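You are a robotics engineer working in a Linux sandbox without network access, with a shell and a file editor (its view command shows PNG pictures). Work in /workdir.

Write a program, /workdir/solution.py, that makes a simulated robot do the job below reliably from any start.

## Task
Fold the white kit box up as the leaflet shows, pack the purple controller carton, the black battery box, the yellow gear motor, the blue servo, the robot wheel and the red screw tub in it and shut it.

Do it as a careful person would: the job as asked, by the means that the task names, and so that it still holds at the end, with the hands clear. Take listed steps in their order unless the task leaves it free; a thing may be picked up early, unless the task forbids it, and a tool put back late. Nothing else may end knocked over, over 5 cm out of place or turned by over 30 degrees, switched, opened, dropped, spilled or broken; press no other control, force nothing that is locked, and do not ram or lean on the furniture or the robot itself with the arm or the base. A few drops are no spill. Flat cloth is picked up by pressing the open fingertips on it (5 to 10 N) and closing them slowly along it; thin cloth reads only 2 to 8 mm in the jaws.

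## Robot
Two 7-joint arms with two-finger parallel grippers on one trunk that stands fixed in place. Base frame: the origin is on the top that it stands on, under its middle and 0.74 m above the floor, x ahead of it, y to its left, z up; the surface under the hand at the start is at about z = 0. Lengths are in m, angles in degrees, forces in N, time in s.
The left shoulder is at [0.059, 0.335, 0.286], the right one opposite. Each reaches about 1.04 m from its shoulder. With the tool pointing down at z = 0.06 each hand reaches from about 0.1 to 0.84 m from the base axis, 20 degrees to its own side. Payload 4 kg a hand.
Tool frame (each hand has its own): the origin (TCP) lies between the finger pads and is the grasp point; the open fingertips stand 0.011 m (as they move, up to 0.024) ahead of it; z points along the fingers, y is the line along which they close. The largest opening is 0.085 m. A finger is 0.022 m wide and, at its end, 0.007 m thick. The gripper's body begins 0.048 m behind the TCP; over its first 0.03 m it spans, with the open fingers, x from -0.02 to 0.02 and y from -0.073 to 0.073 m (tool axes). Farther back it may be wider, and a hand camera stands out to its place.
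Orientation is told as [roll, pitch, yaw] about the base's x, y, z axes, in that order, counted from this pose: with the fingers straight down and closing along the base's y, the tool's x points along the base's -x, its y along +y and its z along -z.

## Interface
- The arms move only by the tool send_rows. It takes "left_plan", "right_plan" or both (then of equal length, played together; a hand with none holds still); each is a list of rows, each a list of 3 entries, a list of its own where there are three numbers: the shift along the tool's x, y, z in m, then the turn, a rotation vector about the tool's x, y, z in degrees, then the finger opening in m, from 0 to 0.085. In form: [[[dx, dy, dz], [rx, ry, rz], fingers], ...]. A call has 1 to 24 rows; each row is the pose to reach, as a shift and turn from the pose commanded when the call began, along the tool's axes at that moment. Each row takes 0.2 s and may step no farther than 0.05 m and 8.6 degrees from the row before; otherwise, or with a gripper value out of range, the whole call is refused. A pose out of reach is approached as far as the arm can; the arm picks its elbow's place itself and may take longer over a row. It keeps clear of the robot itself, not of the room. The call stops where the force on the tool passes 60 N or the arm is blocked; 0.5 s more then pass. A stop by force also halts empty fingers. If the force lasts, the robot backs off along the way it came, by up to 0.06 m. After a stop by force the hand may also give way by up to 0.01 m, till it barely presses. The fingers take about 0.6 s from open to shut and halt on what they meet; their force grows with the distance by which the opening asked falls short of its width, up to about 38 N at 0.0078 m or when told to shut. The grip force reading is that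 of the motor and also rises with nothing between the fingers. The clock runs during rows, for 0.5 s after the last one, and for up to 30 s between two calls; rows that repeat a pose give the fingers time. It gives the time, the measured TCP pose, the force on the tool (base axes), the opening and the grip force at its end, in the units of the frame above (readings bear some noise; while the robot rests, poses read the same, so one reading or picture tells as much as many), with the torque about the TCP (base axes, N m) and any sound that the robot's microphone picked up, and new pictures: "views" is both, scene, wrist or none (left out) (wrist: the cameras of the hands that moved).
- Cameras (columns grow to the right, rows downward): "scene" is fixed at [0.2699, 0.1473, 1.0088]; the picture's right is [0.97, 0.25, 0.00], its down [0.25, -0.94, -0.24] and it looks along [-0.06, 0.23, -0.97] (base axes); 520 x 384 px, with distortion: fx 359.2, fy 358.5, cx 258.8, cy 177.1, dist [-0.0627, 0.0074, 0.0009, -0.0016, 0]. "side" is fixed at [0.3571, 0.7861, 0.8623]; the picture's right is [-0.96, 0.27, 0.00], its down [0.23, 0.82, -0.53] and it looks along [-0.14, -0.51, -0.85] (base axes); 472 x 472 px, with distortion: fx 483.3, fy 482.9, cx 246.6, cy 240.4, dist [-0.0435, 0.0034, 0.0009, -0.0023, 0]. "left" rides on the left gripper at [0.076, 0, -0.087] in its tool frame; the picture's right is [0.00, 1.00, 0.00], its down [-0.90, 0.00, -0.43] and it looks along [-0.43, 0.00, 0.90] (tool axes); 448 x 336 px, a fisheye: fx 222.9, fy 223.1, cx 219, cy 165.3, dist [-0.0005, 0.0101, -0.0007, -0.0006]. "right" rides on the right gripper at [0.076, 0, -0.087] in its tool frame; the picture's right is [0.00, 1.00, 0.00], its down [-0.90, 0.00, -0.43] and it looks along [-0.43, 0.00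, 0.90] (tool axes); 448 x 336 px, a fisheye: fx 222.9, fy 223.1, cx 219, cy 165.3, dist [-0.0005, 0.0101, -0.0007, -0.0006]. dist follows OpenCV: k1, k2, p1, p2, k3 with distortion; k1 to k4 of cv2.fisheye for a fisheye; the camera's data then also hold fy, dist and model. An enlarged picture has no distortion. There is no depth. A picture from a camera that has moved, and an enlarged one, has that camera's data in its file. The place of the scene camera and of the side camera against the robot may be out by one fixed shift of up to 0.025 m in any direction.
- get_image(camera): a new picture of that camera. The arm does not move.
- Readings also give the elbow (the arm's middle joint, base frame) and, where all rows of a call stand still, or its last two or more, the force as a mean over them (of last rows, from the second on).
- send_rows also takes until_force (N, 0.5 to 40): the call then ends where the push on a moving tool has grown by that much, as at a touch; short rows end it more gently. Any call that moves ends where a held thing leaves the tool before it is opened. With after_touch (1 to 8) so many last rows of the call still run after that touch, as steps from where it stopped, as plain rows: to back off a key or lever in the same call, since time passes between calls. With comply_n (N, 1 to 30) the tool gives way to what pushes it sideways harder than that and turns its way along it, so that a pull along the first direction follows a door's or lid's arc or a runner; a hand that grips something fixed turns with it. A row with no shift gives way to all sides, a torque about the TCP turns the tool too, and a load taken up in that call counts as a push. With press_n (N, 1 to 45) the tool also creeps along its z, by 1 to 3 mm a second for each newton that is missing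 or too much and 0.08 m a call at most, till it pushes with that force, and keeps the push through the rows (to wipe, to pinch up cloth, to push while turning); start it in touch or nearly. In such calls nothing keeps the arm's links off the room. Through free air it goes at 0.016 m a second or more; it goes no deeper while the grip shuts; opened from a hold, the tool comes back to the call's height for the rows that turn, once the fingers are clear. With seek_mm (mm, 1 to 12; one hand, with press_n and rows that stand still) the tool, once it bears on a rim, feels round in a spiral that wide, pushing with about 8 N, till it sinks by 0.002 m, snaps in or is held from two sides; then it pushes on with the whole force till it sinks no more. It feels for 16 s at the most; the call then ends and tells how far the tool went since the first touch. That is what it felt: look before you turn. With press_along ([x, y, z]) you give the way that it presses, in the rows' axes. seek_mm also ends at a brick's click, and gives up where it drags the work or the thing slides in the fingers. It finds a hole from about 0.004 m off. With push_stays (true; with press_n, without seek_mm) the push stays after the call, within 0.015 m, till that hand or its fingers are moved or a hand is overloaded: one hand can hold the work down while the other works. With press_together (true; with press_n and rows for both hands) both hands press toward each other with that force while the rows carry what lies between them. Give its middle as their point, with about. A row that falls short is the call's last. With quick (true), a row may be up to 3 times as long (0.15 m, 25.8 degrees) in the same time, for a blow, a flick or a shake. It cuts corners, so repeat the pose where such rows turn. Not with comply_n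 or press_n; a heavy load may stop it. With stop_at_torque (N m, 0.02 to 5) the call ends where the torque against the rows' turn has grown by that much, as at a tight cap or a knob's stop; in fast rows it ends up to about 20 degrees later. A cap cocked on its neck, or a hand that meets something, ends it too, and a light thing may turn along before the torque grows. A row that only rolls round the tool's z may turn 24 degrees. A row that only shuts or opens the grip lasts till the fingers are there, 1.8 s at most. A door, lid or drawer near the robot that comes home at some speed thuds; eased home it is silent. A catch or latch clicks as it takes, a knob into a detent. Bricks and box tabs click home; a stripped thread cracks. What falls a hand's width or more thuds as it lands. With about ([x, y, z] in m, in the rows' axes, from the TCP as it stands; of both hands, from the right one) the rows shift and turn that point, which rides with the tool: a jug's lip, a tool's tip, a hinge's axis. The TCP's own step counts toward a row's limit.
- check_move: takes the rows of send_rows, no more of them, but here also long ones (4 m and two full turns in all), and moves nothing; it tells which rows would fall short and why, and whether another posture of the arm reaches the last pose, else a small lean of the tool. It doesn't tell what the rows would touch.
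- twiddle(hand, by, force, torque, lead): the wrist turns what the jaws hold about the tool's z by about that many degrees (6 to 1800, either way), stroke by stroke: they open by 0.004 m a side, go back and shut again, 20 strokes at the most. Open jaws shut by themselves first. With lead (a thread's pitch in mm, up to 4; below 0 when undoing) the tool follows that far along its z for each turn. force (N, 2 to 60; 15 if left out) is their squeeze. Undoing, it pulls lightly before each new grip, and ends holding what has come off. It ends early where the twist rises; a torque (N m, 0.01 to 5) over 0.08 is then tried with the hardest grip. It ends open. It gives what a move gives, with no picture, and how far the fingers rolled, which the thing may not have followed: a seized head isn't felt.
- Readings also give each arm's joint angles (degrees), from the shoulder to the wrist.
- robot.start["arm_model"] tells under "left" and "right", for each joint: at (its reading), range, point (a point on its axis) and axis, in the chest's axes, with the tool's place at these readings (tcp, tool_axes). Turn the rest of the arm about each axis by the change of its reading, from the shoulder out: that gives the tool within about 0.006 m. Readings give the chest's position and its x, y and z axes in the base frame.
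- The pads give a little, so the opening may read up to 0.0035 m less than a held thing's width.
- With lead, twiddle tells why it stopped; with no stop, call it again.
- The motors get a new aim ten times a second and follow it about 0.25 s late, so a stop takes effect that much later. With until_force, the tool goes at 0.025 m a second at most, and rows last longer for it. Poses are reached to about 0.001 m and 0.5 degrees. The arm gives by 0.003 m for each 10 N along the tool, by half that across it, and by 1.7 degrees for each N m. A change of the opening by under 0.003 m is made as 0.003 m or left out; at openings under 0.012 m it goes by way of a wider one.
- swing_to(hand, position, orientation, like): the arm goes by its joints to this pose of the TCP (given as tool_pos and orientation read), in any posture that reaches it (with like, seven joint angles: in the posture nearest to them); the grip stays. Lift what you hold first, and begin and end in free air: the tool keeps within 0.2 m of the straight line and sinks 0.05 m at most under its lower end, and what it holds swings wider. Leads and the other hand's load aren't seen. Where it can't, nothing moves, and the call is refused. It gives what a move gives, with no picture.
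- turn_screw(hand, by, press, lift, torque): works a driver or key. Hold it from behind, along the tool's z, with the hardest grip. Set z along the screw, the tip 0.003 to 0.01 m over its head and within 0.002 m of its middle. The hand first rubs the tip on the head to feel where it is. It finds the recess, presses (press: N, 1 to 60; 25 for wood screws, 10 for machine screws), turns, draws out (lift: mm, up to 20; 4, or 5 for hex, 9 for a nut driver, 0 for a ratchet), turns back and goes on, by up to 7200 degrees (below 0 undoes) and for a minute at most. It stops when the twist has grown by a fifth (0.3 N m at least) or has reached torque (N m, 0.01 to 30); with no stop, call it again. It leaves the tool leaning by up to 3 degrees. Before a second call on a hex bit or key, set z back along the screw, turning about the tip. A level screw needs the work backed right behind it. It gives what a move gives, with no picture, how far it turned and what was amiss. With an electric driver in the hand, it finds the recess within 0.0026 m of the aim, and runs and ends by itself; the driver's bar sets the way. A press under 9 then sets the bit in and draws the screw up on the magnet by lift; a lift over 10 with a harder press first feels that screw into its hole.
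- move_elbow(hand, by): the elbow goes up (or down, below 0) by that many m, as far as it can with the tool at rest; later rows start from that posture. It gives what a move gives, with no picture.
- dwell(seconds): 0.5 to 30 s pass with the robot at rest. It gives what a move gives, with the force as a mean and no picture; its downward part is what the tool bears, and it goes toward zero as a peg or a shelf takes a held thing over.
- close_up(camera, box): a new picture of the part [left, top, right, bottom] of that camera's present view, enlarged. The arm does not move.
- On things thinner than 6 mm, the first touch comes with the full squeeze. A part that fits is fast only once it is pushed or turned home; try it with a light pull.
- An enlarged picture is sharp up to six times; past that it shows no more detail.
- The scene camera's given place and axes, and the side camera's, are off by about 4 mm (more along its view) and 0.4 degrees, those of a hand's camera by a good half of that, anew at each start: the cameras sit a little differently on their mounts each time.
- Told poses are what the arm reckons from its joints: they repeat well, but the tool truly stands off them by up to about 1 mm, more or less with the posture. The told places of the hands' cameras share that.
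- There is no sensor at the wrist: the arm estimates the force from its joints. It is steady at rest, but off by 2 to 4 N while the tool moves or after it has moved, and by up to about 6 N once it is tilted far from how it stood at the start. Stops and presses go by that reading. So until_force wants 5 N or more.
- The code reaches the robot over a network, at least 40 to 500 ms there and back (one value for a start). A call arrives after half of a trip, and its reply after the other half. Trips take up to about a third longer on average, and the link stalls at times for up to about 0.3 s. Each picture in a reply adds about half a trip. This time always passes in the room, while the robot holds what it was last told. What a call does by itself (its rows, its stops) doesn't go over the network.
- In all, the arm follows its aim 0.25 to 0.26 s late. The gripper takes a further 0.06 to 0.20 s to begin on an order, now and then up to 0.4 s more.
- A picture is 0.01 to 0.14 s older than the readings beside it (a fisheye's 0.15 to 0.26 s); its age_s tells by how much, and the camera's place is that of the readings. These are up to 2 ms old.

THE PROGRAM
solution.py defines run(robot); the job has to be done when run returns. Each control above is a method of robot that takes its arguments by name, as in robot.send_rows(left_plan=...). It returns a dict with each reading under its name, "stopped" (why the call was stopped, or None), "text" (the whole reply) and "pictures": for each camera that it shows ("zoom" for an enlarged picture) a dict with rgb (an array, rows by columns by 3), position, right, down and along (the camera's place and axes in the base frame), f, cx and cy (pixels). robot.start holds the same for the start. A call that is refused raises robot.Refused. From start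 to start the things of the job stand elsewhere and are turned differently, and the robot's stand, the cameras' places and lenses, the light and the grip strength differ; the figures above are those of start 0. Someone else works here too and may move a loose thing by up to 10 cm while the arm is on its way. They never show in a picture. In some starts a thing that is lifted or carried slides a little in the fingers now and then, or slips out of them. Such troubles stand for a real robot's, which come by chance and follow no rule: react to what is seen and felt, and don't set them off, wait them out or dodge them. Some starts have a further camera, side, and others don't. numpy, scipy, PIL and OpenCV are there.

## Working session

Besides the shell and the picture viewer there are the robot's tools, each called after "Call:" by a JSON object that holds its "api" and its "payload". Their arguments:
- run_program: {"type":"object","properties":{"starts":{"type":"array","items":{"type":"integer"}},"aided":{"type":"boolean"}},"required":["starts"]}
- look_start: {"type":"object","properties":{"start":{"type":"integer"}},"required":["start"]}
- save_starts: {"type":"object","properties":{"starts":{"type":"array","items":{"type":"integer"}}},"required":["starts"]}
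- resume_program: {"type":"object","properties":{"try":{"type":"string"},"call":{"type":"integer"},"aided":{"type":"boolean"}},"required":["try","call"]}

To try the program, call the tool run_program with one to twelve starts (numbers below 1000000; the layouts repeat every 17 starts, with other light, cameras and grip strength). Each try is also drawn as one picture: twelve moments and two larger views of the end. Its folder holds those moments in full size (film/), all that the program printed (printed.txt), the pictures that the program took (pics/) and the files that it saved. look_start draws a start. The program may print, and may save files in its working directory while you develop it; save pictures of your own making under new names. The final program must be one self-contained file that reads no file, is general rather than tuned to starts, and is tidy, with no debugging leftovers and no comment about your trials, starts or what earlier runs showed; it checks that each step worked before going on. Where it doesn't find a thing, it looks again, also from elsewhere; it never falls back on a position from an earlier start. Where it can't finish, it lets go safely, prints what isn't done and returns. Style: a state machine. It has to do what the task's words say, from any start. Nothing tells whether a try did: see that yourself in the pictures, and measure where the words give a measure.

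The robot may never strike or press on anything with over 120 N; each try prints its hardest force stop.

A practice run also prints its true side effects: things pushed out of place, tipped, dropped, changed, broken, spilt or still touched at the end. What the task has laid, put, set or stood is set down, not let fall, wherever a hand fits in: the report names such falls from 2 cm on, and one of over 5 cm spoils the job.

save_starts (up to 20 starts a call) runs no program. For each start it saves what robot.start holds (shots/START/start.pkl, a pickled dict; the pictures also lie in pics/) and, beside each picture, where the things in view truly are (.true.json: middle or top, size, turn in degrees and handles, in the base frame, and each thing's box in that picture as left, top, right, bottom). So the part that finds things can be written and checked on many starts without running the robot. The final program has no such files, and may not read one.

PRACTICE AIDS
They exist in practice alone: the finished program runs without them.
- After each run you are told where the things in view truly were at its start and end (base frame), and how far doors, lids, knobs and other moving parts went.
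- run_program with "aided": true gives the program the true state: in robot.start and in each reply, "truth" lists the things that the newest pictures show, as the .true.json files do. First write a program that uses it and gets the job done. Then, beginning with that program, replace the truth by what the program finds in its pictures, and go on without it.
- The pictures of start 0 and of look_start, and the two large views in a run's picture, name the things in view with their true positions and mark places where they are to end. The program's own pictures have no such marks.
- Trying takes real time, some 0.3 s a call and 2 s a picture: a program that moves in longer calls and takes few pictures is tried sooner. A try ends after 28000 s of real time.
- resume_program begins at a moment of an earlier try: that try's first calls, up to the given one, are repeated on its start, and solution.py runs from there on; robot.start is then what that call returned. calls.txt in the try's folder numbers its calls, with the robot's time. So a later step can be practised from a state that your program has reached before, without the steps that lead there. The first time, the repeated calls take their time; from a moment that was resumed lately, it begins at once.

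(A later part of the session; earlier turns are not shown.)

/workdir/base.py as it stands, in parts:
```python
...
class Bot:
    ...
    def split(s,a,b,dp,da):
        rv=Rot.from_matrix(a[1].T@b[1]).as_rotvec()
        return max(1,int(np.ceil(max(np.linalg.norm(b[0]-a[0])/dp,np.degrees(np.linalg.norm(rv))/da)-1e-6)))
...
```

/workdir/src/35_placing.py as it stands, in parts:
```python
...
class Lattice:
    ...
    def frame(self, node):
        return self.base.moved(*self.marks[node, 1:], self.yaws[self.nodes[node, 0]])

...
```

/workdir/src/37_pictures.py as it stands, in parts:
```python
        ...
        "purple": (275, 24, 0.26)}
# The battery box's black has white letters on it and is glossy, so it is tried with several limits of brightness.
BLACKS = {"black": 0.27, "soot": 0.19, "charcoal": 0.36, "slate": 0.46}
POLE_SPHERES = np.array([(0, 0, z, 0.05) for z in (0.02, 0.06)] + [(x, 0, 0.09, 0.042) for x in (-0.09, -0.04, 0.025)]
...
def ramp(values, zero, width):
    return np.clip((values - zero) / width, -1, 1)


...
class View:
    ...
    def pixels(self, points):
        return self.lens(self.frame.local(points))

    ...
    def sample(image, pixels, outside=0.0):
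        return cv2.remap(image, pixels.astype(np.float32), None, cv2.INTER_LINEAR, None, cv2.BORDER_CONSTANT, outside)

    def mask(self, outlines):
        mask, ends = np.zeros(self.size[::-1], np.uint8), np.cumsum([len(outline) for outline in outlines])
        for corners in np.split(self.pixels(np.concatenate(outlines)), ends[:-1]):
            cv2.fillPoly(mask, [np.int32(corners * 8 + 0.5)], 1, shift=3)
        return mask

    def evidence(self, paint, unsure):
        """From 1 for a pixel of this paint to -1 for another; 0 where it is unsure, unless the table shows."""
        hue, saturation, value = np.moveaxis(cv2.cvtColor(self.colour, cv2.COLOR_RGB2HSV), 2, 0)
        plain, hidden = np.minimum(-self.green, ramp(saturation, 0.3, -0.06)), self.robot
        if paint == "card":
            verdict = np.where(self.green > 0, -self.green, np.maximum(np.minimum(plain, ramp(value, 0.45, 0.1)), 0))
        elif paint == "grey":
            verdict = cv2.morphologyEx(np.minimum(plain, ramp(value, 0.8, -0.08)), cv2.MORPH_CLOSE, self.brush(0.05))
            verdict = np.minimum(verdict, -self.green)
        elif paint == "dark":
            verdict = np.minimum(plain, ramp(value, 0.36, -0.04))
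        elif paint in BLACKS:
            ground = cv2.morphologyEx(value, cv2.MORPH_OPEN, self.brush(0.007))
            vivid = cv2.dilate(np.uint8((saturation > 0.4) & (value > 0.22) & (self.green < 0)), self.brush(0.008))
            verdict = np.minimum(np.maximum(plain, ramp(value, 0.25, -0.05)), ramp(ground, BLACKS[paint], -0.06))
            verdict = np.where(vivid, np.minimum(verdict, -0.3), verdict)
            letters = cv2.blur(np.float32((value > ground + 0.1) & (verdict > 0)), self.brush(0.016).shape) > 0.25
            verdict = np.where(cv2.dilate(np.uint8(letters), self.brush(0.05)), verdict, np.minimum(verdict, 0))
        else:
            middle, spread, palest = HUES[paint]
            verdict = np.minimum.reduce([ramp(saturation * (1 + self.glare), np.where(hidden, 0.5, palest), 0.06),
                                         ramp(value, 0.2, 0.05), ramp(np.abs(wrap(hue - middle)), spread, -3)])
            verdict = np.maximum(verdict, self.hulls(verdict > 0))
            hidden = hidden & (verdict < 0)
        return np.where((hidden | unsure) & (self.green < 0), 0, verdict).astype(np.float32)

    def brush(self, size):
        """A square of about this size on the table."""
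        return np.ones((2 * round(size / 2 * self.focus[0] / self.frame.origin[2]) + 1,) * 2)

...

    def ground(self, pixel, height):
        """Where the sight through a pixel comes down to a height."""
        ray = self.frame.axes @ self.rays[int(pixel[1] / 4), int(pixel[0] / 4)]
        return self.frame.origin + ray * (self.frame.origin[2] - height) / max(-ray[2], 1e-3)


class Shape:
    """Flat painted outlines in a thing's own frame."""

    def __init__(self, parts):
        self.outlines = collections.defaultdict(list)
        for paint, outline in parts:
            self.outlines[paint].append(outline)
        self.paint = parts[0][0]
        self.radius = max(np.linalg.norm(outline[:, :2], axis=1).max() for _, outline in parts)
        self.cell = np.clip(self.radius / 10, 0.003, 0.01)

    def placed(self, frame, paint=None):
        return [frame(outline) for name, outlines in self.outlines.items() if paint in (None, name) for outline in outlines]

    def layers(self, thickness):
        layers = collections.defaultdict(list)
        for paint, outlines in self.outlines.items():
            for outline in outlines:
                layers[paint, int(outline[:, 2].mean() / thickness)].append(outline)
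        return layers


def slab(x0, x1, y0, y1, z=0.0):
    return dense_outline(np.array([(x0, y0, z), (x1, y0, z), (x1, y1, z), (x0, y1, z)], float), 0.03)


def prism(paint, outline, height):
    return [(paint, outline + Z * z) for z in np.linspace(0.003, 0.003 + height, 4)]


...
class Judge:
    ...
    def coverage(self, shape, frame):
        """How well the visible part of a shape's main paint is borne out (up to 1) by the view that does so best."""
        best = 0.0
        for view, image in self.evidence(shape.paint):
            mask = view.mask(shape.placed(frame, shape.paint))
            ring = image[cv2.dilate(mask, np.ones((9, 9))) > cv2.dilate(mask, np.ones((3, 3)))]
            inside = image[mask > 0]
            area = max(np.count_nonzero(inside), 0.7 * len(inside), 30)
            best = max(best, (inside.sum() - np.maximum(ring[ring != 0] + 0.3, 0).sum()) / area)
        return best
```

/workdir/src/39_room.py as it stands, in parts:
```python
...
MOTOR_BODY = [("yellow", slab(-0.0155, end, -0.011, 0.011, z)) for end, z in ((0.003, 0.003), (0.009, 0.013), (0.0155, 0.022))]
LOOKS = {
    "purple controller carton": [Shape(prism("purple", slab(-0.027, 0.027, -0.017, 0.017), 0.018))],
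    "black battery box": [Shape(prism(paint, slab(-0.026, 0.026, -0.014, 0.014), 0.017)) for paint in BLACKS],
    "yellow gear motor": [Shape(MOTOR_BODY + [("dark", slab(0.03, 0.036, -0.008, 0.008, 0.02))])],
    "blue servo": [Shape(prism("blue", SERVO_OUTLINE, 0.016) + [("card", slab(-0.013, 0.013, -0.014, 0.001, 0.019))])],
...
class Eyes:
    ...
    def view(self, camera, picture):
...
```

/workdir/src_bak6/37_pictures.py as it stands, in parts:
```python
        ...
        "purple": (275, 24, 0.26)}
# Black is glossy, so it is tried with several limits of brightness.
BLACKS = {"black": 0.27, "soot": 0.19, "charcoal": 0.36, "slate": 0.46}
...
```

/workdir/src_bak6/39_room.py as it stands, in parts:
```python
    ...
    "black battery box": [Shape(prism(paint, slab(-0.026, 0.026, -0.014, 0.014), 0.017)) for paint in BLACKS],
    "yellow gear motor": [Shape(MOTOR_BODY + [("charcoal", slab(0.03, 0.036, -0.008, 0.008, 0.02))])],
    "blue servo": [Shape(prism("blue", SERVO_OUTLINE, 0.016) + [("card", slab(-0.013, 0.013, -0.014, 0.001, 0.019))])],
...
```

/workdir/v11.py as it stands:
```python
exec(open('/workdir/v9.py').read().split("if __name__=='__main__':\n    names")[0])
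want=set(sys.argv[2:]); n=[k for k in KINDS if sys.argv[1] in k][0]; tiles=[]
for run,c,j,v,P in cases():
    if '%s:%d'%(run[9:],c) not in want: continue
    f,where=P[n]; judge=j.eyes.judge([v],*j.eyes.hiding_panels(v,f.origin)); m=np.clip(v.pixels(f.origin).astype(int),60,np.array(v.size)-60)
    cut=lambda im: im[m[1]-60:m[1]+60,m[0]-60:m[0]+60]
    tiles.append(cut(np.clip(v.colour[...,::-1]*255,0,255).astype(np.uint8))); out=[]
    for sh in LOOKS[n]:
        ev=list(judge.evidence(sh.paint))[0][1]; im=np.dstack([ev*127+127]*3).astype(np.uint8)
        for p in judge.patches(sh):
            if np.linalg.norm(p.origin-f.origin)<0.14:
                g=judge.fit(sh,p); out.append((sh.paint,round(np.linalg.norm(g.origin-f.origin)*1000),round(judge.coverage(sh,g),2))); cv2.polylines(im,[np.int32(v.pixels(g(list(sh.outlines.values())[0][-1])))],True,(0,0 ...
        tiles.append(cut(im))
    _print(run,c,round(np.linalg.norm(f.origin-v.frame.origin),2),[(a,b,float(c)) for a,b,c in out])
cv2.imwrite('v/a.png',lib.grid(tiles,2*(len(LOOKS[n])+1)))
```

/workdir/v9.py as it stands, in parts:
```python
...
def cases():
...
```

View /workdir/v/a.png

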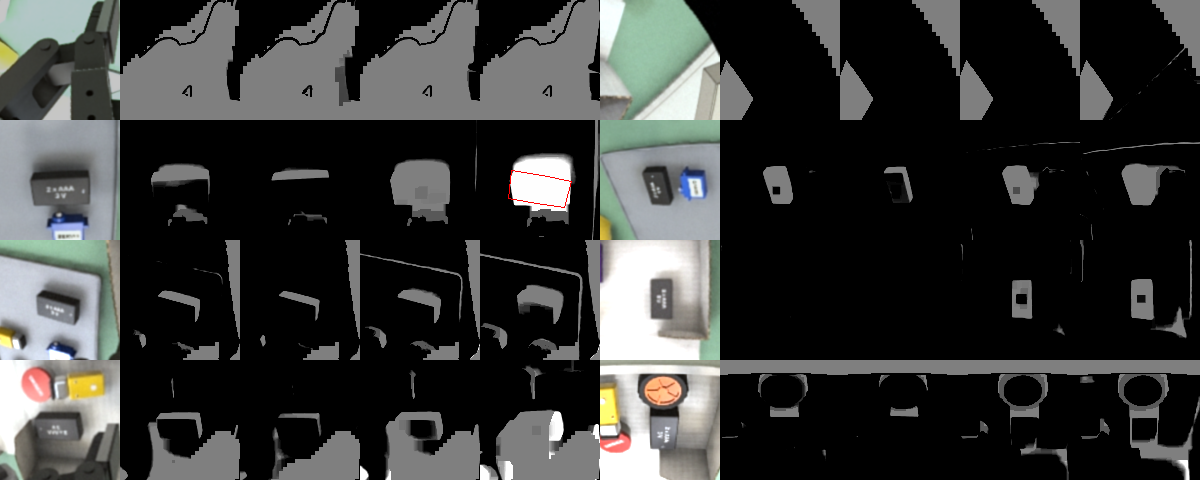

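```bash
cd /workdir && cat > v12.py <<'E'
exec(open('/workdir/v9.py').read().split("if __name__=='__main__':\n    names")[0])
n='black battery box'; rows=[]
for run,c,j,v,P in cases():
    if '%s:%d'%(run[9:],c) not in sys.argv[1:]: continue
    g=P[n][0]; top=v.mask([g(slab(-0.02,0.02,-0.009,0.009,0.019))])>0
    _print(run,c,np.percentile(v.colour[top],(10,30,50,90),0).round(2).tolist(),np.percentile(v.green[top],(10,50,90)),v.robot[top].mean(),v.brush(0.007).shape)
E
python3 v12.py 23:260 24:380 24:355 23:286
```

```text
049_start23 260 [[0.44, 0.45, 0.47], [0.47, 0.48, 0.5], [0.5, 0.51, 0.53], [0.7, 0.72, 0.74]] [-1. -1. -1.] 0.0 (9, 9)
049_start23 286 [[0.36, 0.34, 0.34], [0.36, 0.35, 0.35], [0.37, 0.36, 0.36], [0.64, 0.63, 0.64]] [-1. -1. -1.] 0.0 (7, 7)
049_start24 355 [[0.37, 0.36, 0.36], [0.41, 0.4, 0.41], [0.43, 0.43, 0.43], [0.62, 0.63, 0.63]] [-1. -1. -1.] 0.0 (9, 9)
049_start24 380 [[0.45, 0.45, 0.47], [0.51, 0.52, 0.54], [0.54, 0.55, 0.58], [0.78, 0.79, 0.82]] [-1. -1. -1.] 0.0 (11, 11)
```

```bash
cd /workdir && python3 - <<'E'
p='src/37_pictures.py'; s=open(p).read()
old=s[s.index("        elif paint in BLACKS:"):s.index("        else:\n            middle, spread, palest")]
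new='''        elif paint in BLACKS:
            vivid = cv2.dilate(np.uint8((saturation > 0.4) & (value > 0.22) & (self.green < 0)), self.brush(0.008))
            verdict = np.minimum(np.maximum(plain, ramp(value, 0.25, -0.05)), ramp(value, BLACKS[paint], -0.05))
            letters = ndimage.binary_fill_holes(verdict > 0) & (plain > 0) & ~hidden
            verdict = np.where(vivid, np.minimum(verdict, -0.3), np.maximum(verdict, 2.0 * letters - 1))
            lettered = cv2.dilate(np.uint8(letters & (value > BLACKS[paint] + 0.07) & (vivid == 0)), self.brush(0.06))
            verdict = np.where(lettered, verdict, np.minimum(verdict, 0))
'''
s=s.replace(old,new)
s=s.replace('BLACKS = {"black": 0.27, "soot": 0.19, "charcoal": 0.36, "slate": 0.46}','BLACKS = {"black": 0.22, "soot": 0.3, "charcoal": 0.39, "slate": 0.49, "pewter": 0.61}')
open(p,'w').write(s)
E
python3 v9.py battery
```

```text
('box', 'box', 'FALSE') 3; ('box', 'box', 'miss') 2; ('box', 'box', 'none') 8; ('box', 'box', 'off') 1; ('box', 'box', 'ok') 26; ('box', 'tray', 'FALSE') 20; ('box', 'tray', 'miss') 1; ('box', 'tray', 'none') 36; ('box', 'tray', 'off') 1; ('box', 'tray', 'ok') 48; {'box': (np.float64(1.6), np.float64(3.9))}
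```

View /workdir/v/a.png

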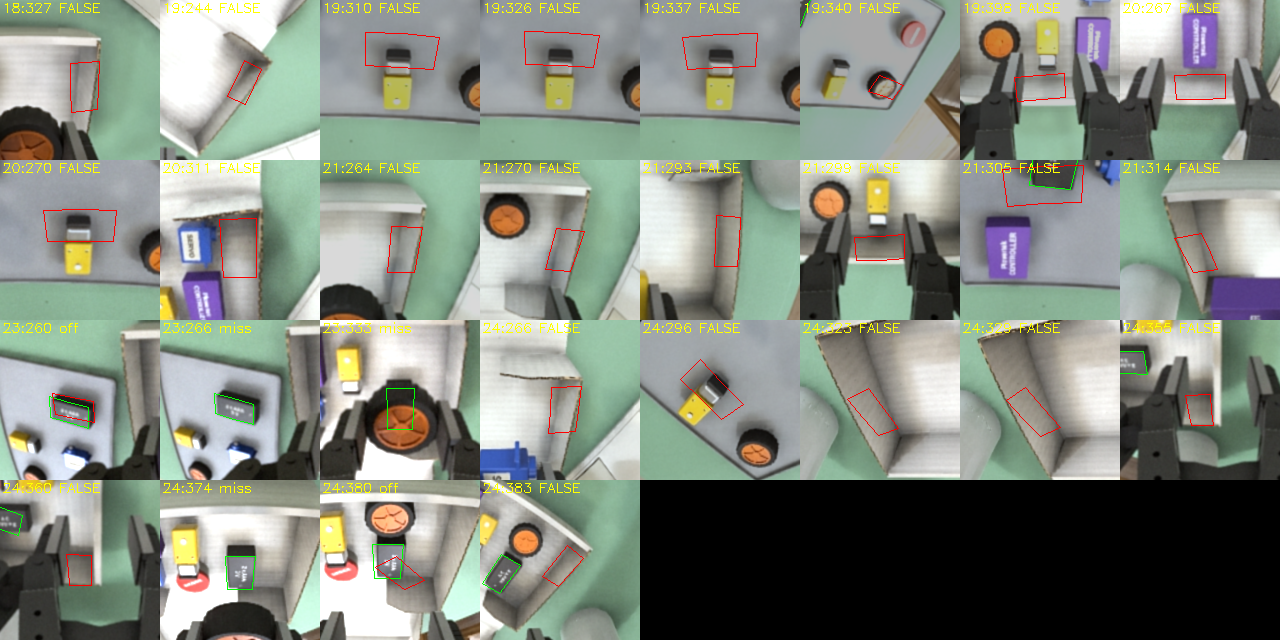

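```bash
cd /workdir && python3 - <<'E'
p='src/37_pictures.py'; s=open(p).read()
old=s[s.index('        elif paint == "dark":'):s.index("        else:\n            middle, spread, palest")]
new='''        elif paint in BLACKS:
            vivid = cv2.dilate(np.uint8((saturation > 0.4) & (value > 0.22) & (self.green < 0)), self.brush(0.008))
            verdict = np.minimum(np.maximum(plain, ramp(value, 0.25, -0.05)), ramp(value, BLACKS[paint], -0.05))
            verdict = cv2.morphologyEx(np.where(vivid, np.minimum(verdict, -0.3), verdict), cv2.MORPH_CLOSE, self.brush(0.007))
'''
s=s.replace(old,new)
s=s.replace("# The battery box's black has white letters on it and is glossy, so it is tried with several limits of brightness.","# Black is glossy, so it is tried with several limits of brightness.")
s=s.replace('''    """Flat painted outlines in a thing's own frame."""

    def __init__(self, parts):
        self.outlines = collections.defaultdict(list)
''','''    """Flat painted outlines in a thing's own frame and, if that tells it from a shadow, the field with its letters."""

    def __init__(self, parts, letters=None):
        self.outlines, self.letters = collections.defaultdict(list), letters
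''')
s=s.replace('''            best = max(best, (inside.sum() - np.maximum(ring[ring != 0] + 0.3, 0).sum()) / area)
        return best
''','''            rating = (inside.sum() - np.maximum(ring[ring != 0] + 0.3, 0).sum()) / area
            best = max(best, rating if shape.letters is None else rating * view.lettering(frame(shape.letters)))
        return best
''')
s=s.replace('''    def ground(self, pixel, height):''','''    def lettering(self, field):
        """How clearly (up to 1) light letters stand on a dark field that is even at both ends."""
        values = self.sample(self.colour[..., 1], self.pixels(field))
        middle, ends = values[:, len(values[0]) // 4:-len(values[0]) // 4], values[:, [0, 1, -2, -1]]
        return np.clip((np.percentile(middle, 85) - np.percentile(ends, 80)) / 0.17, 0, 1)

    def ground(self, pixel, height):''')
open(p,'w').write(s)
p='src/39_room.py'; s=open(p).read()
s=s.replace('[("dark", slab(0.03','[("charcoal", slab(0.03')
s=s.replace('''Shape(prism(paint, slab(-0.026, 0.026, -0.014, 0.014), 0.017)) for paint in BLACKS]''','''Shape(prism(paint, slab(-0.026, 0.026, -0.014, 0.014), 0.017), LETTERS) for paint in BLACKS]''')
s=s.replace('''LOOKS = {''','''LETTERS = np.stack(np.meshgrid(np.linspace(-0.021, 0.021, 24), np.linspace(-0.008, 0.008, 10), [0.02]), -1)[:, :, 0]
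LOOKS = {''')
open(p,'w').write(s)
E
python3 v9.py battery
```

```text
('box', 'box', 'miss') 5; ('box', 'box', 'none') 8; ('box', 'box', 'off') 2; ('box', 'box', 'ok') 25; ('box', 'tray', 'miss') 1; ('box', 'tray', 'none') 56; ('box', 'tray', 'off') 5; ('box', 'tray', 'ok') 44; {'box': (np.float64(1.4), np.float64(3.9))}
```

View /workdir/v/a.png

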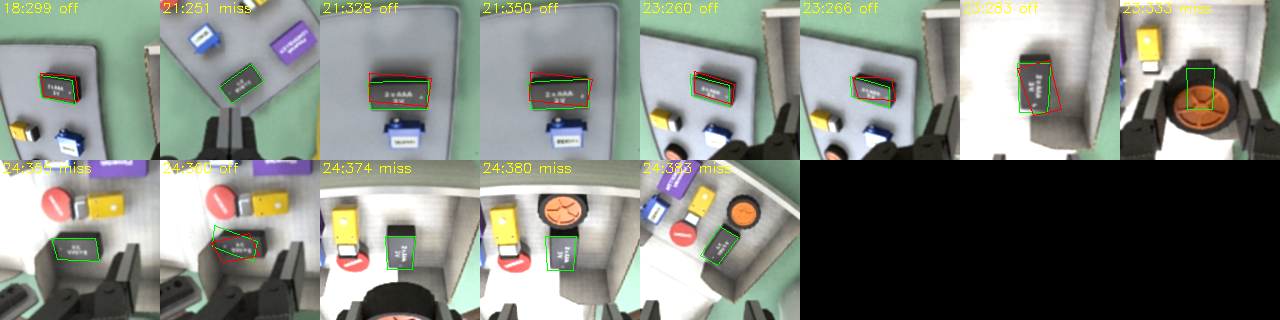

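```bash
cd /workdir; python3 v9.py motor carton servo wheel tub
```

```text
('carton', 'box', 'FALSE') 3; ('carton', 'box', 'miss') 5; ('carton', 'box', 'none') 39; ('carton', 'box', 'ok') 70; ('carton', 'tray', 'none') 10; ('carton', 'tray', 'ok') 19; ('motor', 'box', 'FALSE') 3; ('motor', 'box', 'miss') 3; ('motor', 'box', 'none') 19; ('motor', 'box', 'off') 4; ('motor', 'box', 'ok') 46; ('motor', 'tray', 'none') 26; ('motor', 'tray', 'off') 10; ('motor', 'tray', 'ok') 34; ('servo', 'box', 'FALSE') 3; ('servo', 'box', 'miss') 3; ('servo', 'box', 'none') 28; ('servo', 'box', 'ok') 50; ('servo', 'tray', 'miss') 3; ('servo', 'tray', 'none') 18; ('servo', 'tray', 'ok') 46; ('tub', 'box', 'FALSE') 1; ('tub', 'box', 'miss') 1; ('tub', 'box', 'none') 5; ('tub', 'box', 'off') 1; ('tub', 'box', 'ok') 31; ('tub', 'tray', 'miss') 2; ('tub', 'tray', 'none') 55; ('tub', 'tray', 'ok') 51; ('wheel', 'box', 'none') 15; ('wheel', 'box', 'ok') 33; ('wheel', 'tray', 'miss') 4; ('wheel', 'tray', 'none') 38; ('wheel', 'tray', 'ok') 45; {'carton': (np.float64(1.3), np.float64(2.8)), 'motor': (np.float64(2.7), np.float64(5.0)), 'servo': (np.float64(2.1), np.float64(4.1)), 'wheel': (np.float64(1.9), np.float64(4.6)), 'tub': (np.float64(1.0), np.float64(3.4))}
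```

View /workdir/v/a.png

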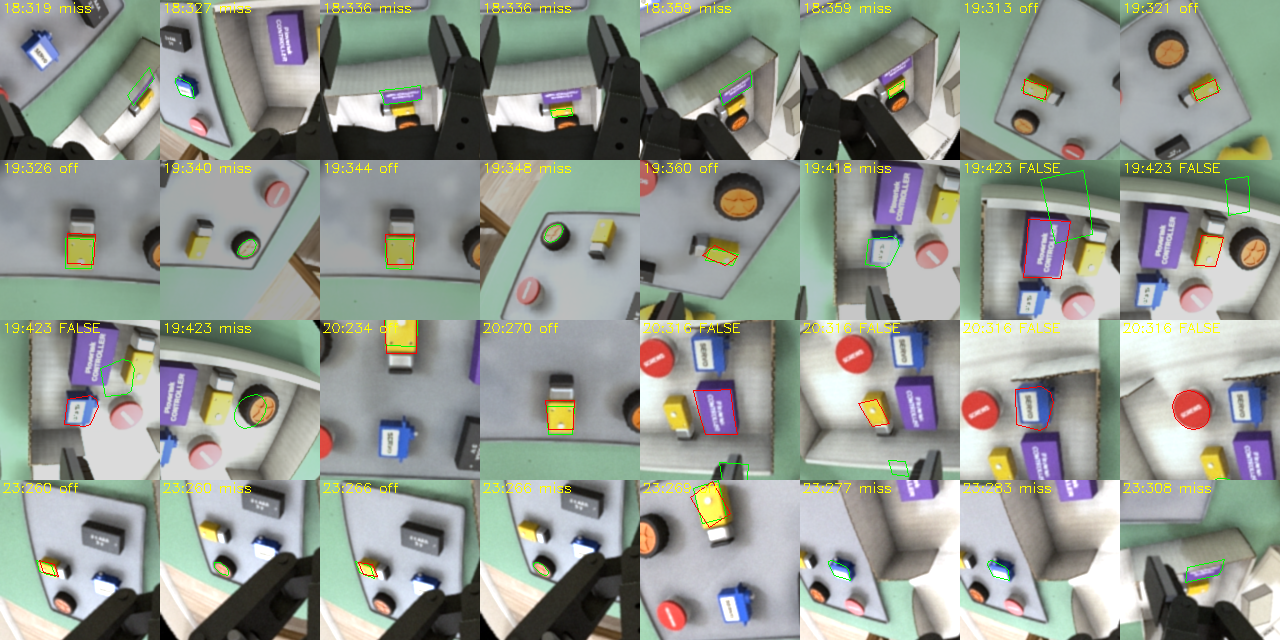

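```bash
cd /workdir && for s in 18 19 20 21 23 24; do echo "== $s"; grep -n -A14 "^FOLD inner wall" runs/049_start$s/log.txt | grep -E "FOLD inner|sound|->|stopped" | cut -c1-220; done; ./F.sh 049 | cut -c1-260 | head -90
```

```text
== 18
57:FOLD inner wall t=397 call=179 m11 l z[-0.2  0. ] x[1. 0.] @[  30 -120] | r z[0.3 0. ] x[0. 1.] @[-40  35]
61-   stopped send_rows stopped in row 24 (right hand): the arm was blocked; the commanded pose is now the measured one
62-inner wall: stopped in row 24 (right hand): the arm was blocked; the commanded pose is now the measured one
66-   -> FAILED fw=50/? wt=46/? iw=46/? pinch 0.0065 moved 4,-3  votes [-10140      0  -3335 -10751]
67:FOLD inner wall t=453 call=200 m16 l z[-0.2  0.2] x[1.  0.1] @[ 30 -36] | r z[0.3 0. ] x[0. 1.] @[-40  35]
71-   sound click, click
74-   -> OK fw=91/90 wt=87/89 iw=98/90 pinch 0.0065 moved 1,0  votes [-22581 -13424  -8842      0]
80-   -> OK rw=93/94 pinch 0.0 moved 0,0  votes [-6302 -5200 -3211  -699  -260     0]
== 19
52:FOLD inner wall t=358 call=151 m9 r z[0.2 0. ] x[-1.  0.] @[ -30 -120] | l z[-0.3 -0.2] x[ 0.1 -1. ] @[40 35]
58-   -> FAILED fw=51/? wt=50/? iw=49/? pinch 0.0061 moved 2,1  votes [-7945     0 -3188 -8342]
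59:FOLD inner wall t=405 call=171 m13 r z[0.4 0.2] x[-0.9  0.1] @[  0 -36] | l z[-0.1 -0.6] x[ 1. -0.] @[ 0 50]
63-   sound click, click
66-   -> OK fw=92/90 wt=85/93 iw=95/86 pinch 0.0064 moved 0,0  votes [-25650 -13550  -8851      0]
72-   -> OK tf=61/64 pinch 0.0 moved 0,0  votes [-7477 -5780 -4025 -2231     0]
== 20
53:FOLD inner wall t=379 call=152 m14 r z[0.2 0. ] x[1. 0.] @[ -60 -120] | l z[-0.1 -0.6] x[ 1. -0.] @[ 0 50]
57-   sound click, click
60-   -> OK fw=92/90 wt=85/95 iw=95/84 pinch 0.0065 moved 1,0  votes [-24534 -13758  -8454      0]
== 21
53:FOLD inner wall t=387 call=169 m16 r z[0.4 0. ] x[0.9 0. ] @[ -30 -120] | l z[-0.2 -0.4] x[ 1. -0.] @[ 0 50]
56-   stopped send_rows stopped in row 24 (right hand): the held thing left the tool; the commanded pose is now the measured one
58-   sound click, click
61-   -> OK fw=91/90 wt=59/89 iw=95/90 pinch 0.0064 moved 1,1  votes [-21745 -12661  -8122      0]
== 23
56:FOLD inner wall t=394 call=166 m12 r z[0.2 0. ] x[1. 0.] @[ -60 -120] | l z[-0.3  0. ] x[0. 1.] @[40 35]
60-   sound click, click
63-   -> OK fw=92/90 wt=83/89 iw=95/90 rfe=99/90 rbe=87/94 pinch 0.0105 moved 1,0 rfe:101>89 votes [-25735 -14206  -9393      0]
== 24
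55:FOLD inner wall t=355 call=171 m15 r z[0.6 0. ] x[0.8 0. ] @[   0 -120] | l z[-0.2 -0.4] x[ 1. -0.] @[ 0 50]
59-   sound click, click
62-   -> OK fw=92/90 wt=85/91 iw=95/88 pinch 0.0065 moved 0,0  votes [-18235 -11015  -7133      0]
# runs/049_start18 survey:@0 ls@32 rs@51 lbe@67 rfe@84 lfe@101 slide:@118 rbe@128 
  !!-> FAILED rbe=18/? pinch 0.0032 moved 15,-7  votes [-1462  -693  -188     0  -526  -813  -812]
 rbe@146 fw@163 iw@179 seat:@191 
  stopped send_rows stopped in row 24 (right hand): the arm was blocked; the commanded pose is now the measured one
  inner wall: stopped in row 24 (right hand): the arm was blocked; the commanded pose is now the measured one
 recover:@192 
  !!-> FAILED fw=50/? wt=46/? iw=46/? pinch 0.0065 moved 4,-3  votes [-10140      0  -3335 -10751]
 iw@200 seat:@211 
  sound click, click
 rw@220 lw@236 slide:@252 tf@262 seek:@277 +pcc@282 +ygm@299 +rw@316 +bbb@333 
  ?item box left False [0.424, 0.34, 0.011]
 seek:@351 +rst@356 +bs@373 count:@390 bw@395 l@407 
  !!-> FAILED bw=80/? ld=55/? tf=56/? pinch 0.0 moved 24,2  votes [-25202 -24806 -21964 -16515      0   -840  -1955]
 slide:@425 
  move None
 l@425 
  stopped send_rows stopped in row 9 (left hand): the force on the tool passed its limit at 68 N (the readings are from after the stop); the commanded pose is now the measured one
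  lid: stopped in row 9 (left hand): the force on the tool passed its limit at 68 N (the readings are from after the stop); the commanded pose is now the measured one
 recover:@438 
  !!-> FAILED bw=68/? ld=51/? tf=56/? pinch 0.0 moved 95,-42 rbe:89>115 votes [-43854 -49368 -14886      0  -3605  -4285  -4870]
 slide:@443 
  move None
 slide:@443 
  move None
 slide:@443 
  move None
 slide:@443 
  move None
 slide:@443 
  move None
 slide:@443 
  move None
 slide:@443 
  move None
 slide:@443 
  move None
 give_up:@443 
  Not done: lid
  END t=953
# runs/049_start19 
  NO SIDE
 survey:@0 rs@27 ls@44 lbe@59 rfe@75 lfe@91 slide:@107 rbe@120 fw@136 iw@151 seat:@162 
  !!-> FAILED fw=51/? wt=50/? iw=49/? pinch 0.0061 moved 2,1  votes [-7945     0 -3188 -8342]
 iw@171 seat:@182 
  sound click, click
 tf@190 rw@205 lw@221 seek:@237 
  ?item motor left False [0.57  0.662 0.   ]
  ?item motor right False [0.57  0.662 0.   ]
  ?item motor right False [0.57  0.662 0.   ]
 +pcc@253 
  ?item carton left True err -0.4,8.1,0
 +bs@271 
  ?item servo left False [0.295, 0.254, 0.01]
 seek:@288 
  ?item servo left False [0.295, 0.254, 0.01]
  ?item servo left False [0.295, 0.254, 0.01]
 +ygm@300 
  ?item motor left False [0.57  0.662 0.   ]
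 seek:@303 +ygm@307 
  ?item motor left False [0.57  0.662 0.   ]
 seek:@310 +ygm@314 
  ?item motor left False [0.57  0.662 0.   ]
 seek:@317 +ygm@322 
  ?item motor left False [0.57  0.662 0.   ]
 seek:@326 +ygm@332 
  ?item motor left False [0.57  0.662 0.   ]
 seek:@337 +ygm@341 
  ?item motor left False [0.57  0.662 0.   ]
 seek:@344 +ygm@349 
  ?item motor left False [0.57  0.662 0.   ]
 seek:@352 +rw@357 +ygm@380 +rst@398 slide:@415 +bbb@424 
  ?item box left False [0.253, 0.317, 0.011]
 seek:@442 count:@446 
  ?item box right True err -82.2,-50.8,18
 bw@451 
  !!-> FAILED bw=4/? pinch 0.06 moved 21,0  votes [     0  -7421 -12024  -3145]
 bw@464 
  !!-> FAILED bw=4/? pinch 0.06 moved 23,0  votes [     0  -7086 -12154  -3343]
 bw@476 
  !!-> FAILED bw=6/? pinch 0.06 moved 20,0  votes [     0  -7516 -11939  -2926]
 bw@488 
  !!-> FAILED bw=5/? pinch 0.0605 moved 21,0  votes [     0  -8381 -12843  -3293]
 bw@500 
  !!-> FAILED bw=5/? pinch 0.0605 moved 20,-1  votes [     0  -8909 -13574  -3706]
 give_up:@513 
  Not done: back wall, lid
  END t=1121
# runs/049_start20 
  NO SIDE
 survey:@0 rs@30 ls@46 lbe@61 rfe@77 slide:@93 lfe@104 rbe@120 
```

```bash
cd /workdir && ./F.sh 049 start21 | cut -c1-200 | head -50; grep -n "item\|FETCH\|SLIDE" runs/049_start21/log.txt | sed -n 18,60p | cut -c1-120
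```

```text
# runs/049_start21 survey:@0 rs@33 ls@59 rfe@75 lbe@92 slide:@109 rbe@119 lfe@136 fw@153 iw@169 
  stopped send_rows stopped in row 24 (right hand): the held thing left the tool; the commanded pose is now the measured one
 seat:@180 
  sound click, click
 slide:@189 rw@201 tf@218 lw@234 seek:@250 +rw@255 +bbb@272 
  stopped send_rows stopped in row 3 (left hand): the force on the tool changed by as much as was asked; the commanded pose now lies on the row's line, as far along as the tool got
 seek:@278 +ygm@283 +bbb@301 
  ?item box left True err -12.5,-0.5,89
 +pcc@304 
  ?item carton left False [0.244, 0.363, 0.011]
 seek:@322 +bbb@327 +bbb@330 
  ?item box left False [0.535, 0.571, 0.013]
 seek:@333 +bbb@338 
  ?item box left False [0.535, 0.571, 0.013]
 seek:@341 +bbb@346 
  ?item box left True err -13.6,-1.0,87
 +bbb@349 +bbb@352 
  ?item box left False [0.535, 0.571, 0.013]
 seek:@355 +bbb@360 
  ?item box left False [0.535, 0.571, 0.013]
 seek:@363 +bbb@368 
  ?item box left False [0.535, 0.571, 0.013]
 give_up:@371 
  Not done: black battery box, blue servo, red screw tub, back wall, lid
  END t=830
107:FETCH black battery box t=687 call=301 
108:     item box left True err -12.5,-0.5,89 
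109:FETCH purple controller carton t=693 call=304 
110:     item carton left True err 1.0,1.8,0 
113:     item carton left False [0.244, 0.363, 0.011] 
115:     item carton left True err -2.4,-2.0,-1 
116:FETCH black battery box t=734 call=327 
117:     item box left True err 0.8,-2.4,0 
118:FETCH black battery box t=741 call=330 
119:     item box left False [0.535, 0.571, 0.013] 
121:     item box left True err 0.8,2.1,0 
122:FETCH black battery box t=758 call=338 
123:     item box left False [0.535, 0.571, 0.013] 
125:     item box left True err -0.4,0.7,1 
126:FETCH black battery box t=779 call=346 
127:     item box left True err -13.6,-1.0,87 
128:FETCH black battery box t=786 call=349 
129:     item box left True err -0.1,-1.2,0 
130:FETCH black battery box t=793 call=352 
131:     item box left False [0.535, 0.571, 0.013] 
133:     item box left True err -0.5,0.4,0 
134:FETCH black battery box t=805 call=360 
135:     item box left False [0.535, 0.571, 0.013] 
137:     item box left True err -2.9,1.4,-1 
138:FETCH black battery box t=820 call=368 
139:     item box left False [0.535, 0.571, 0.013] 
```

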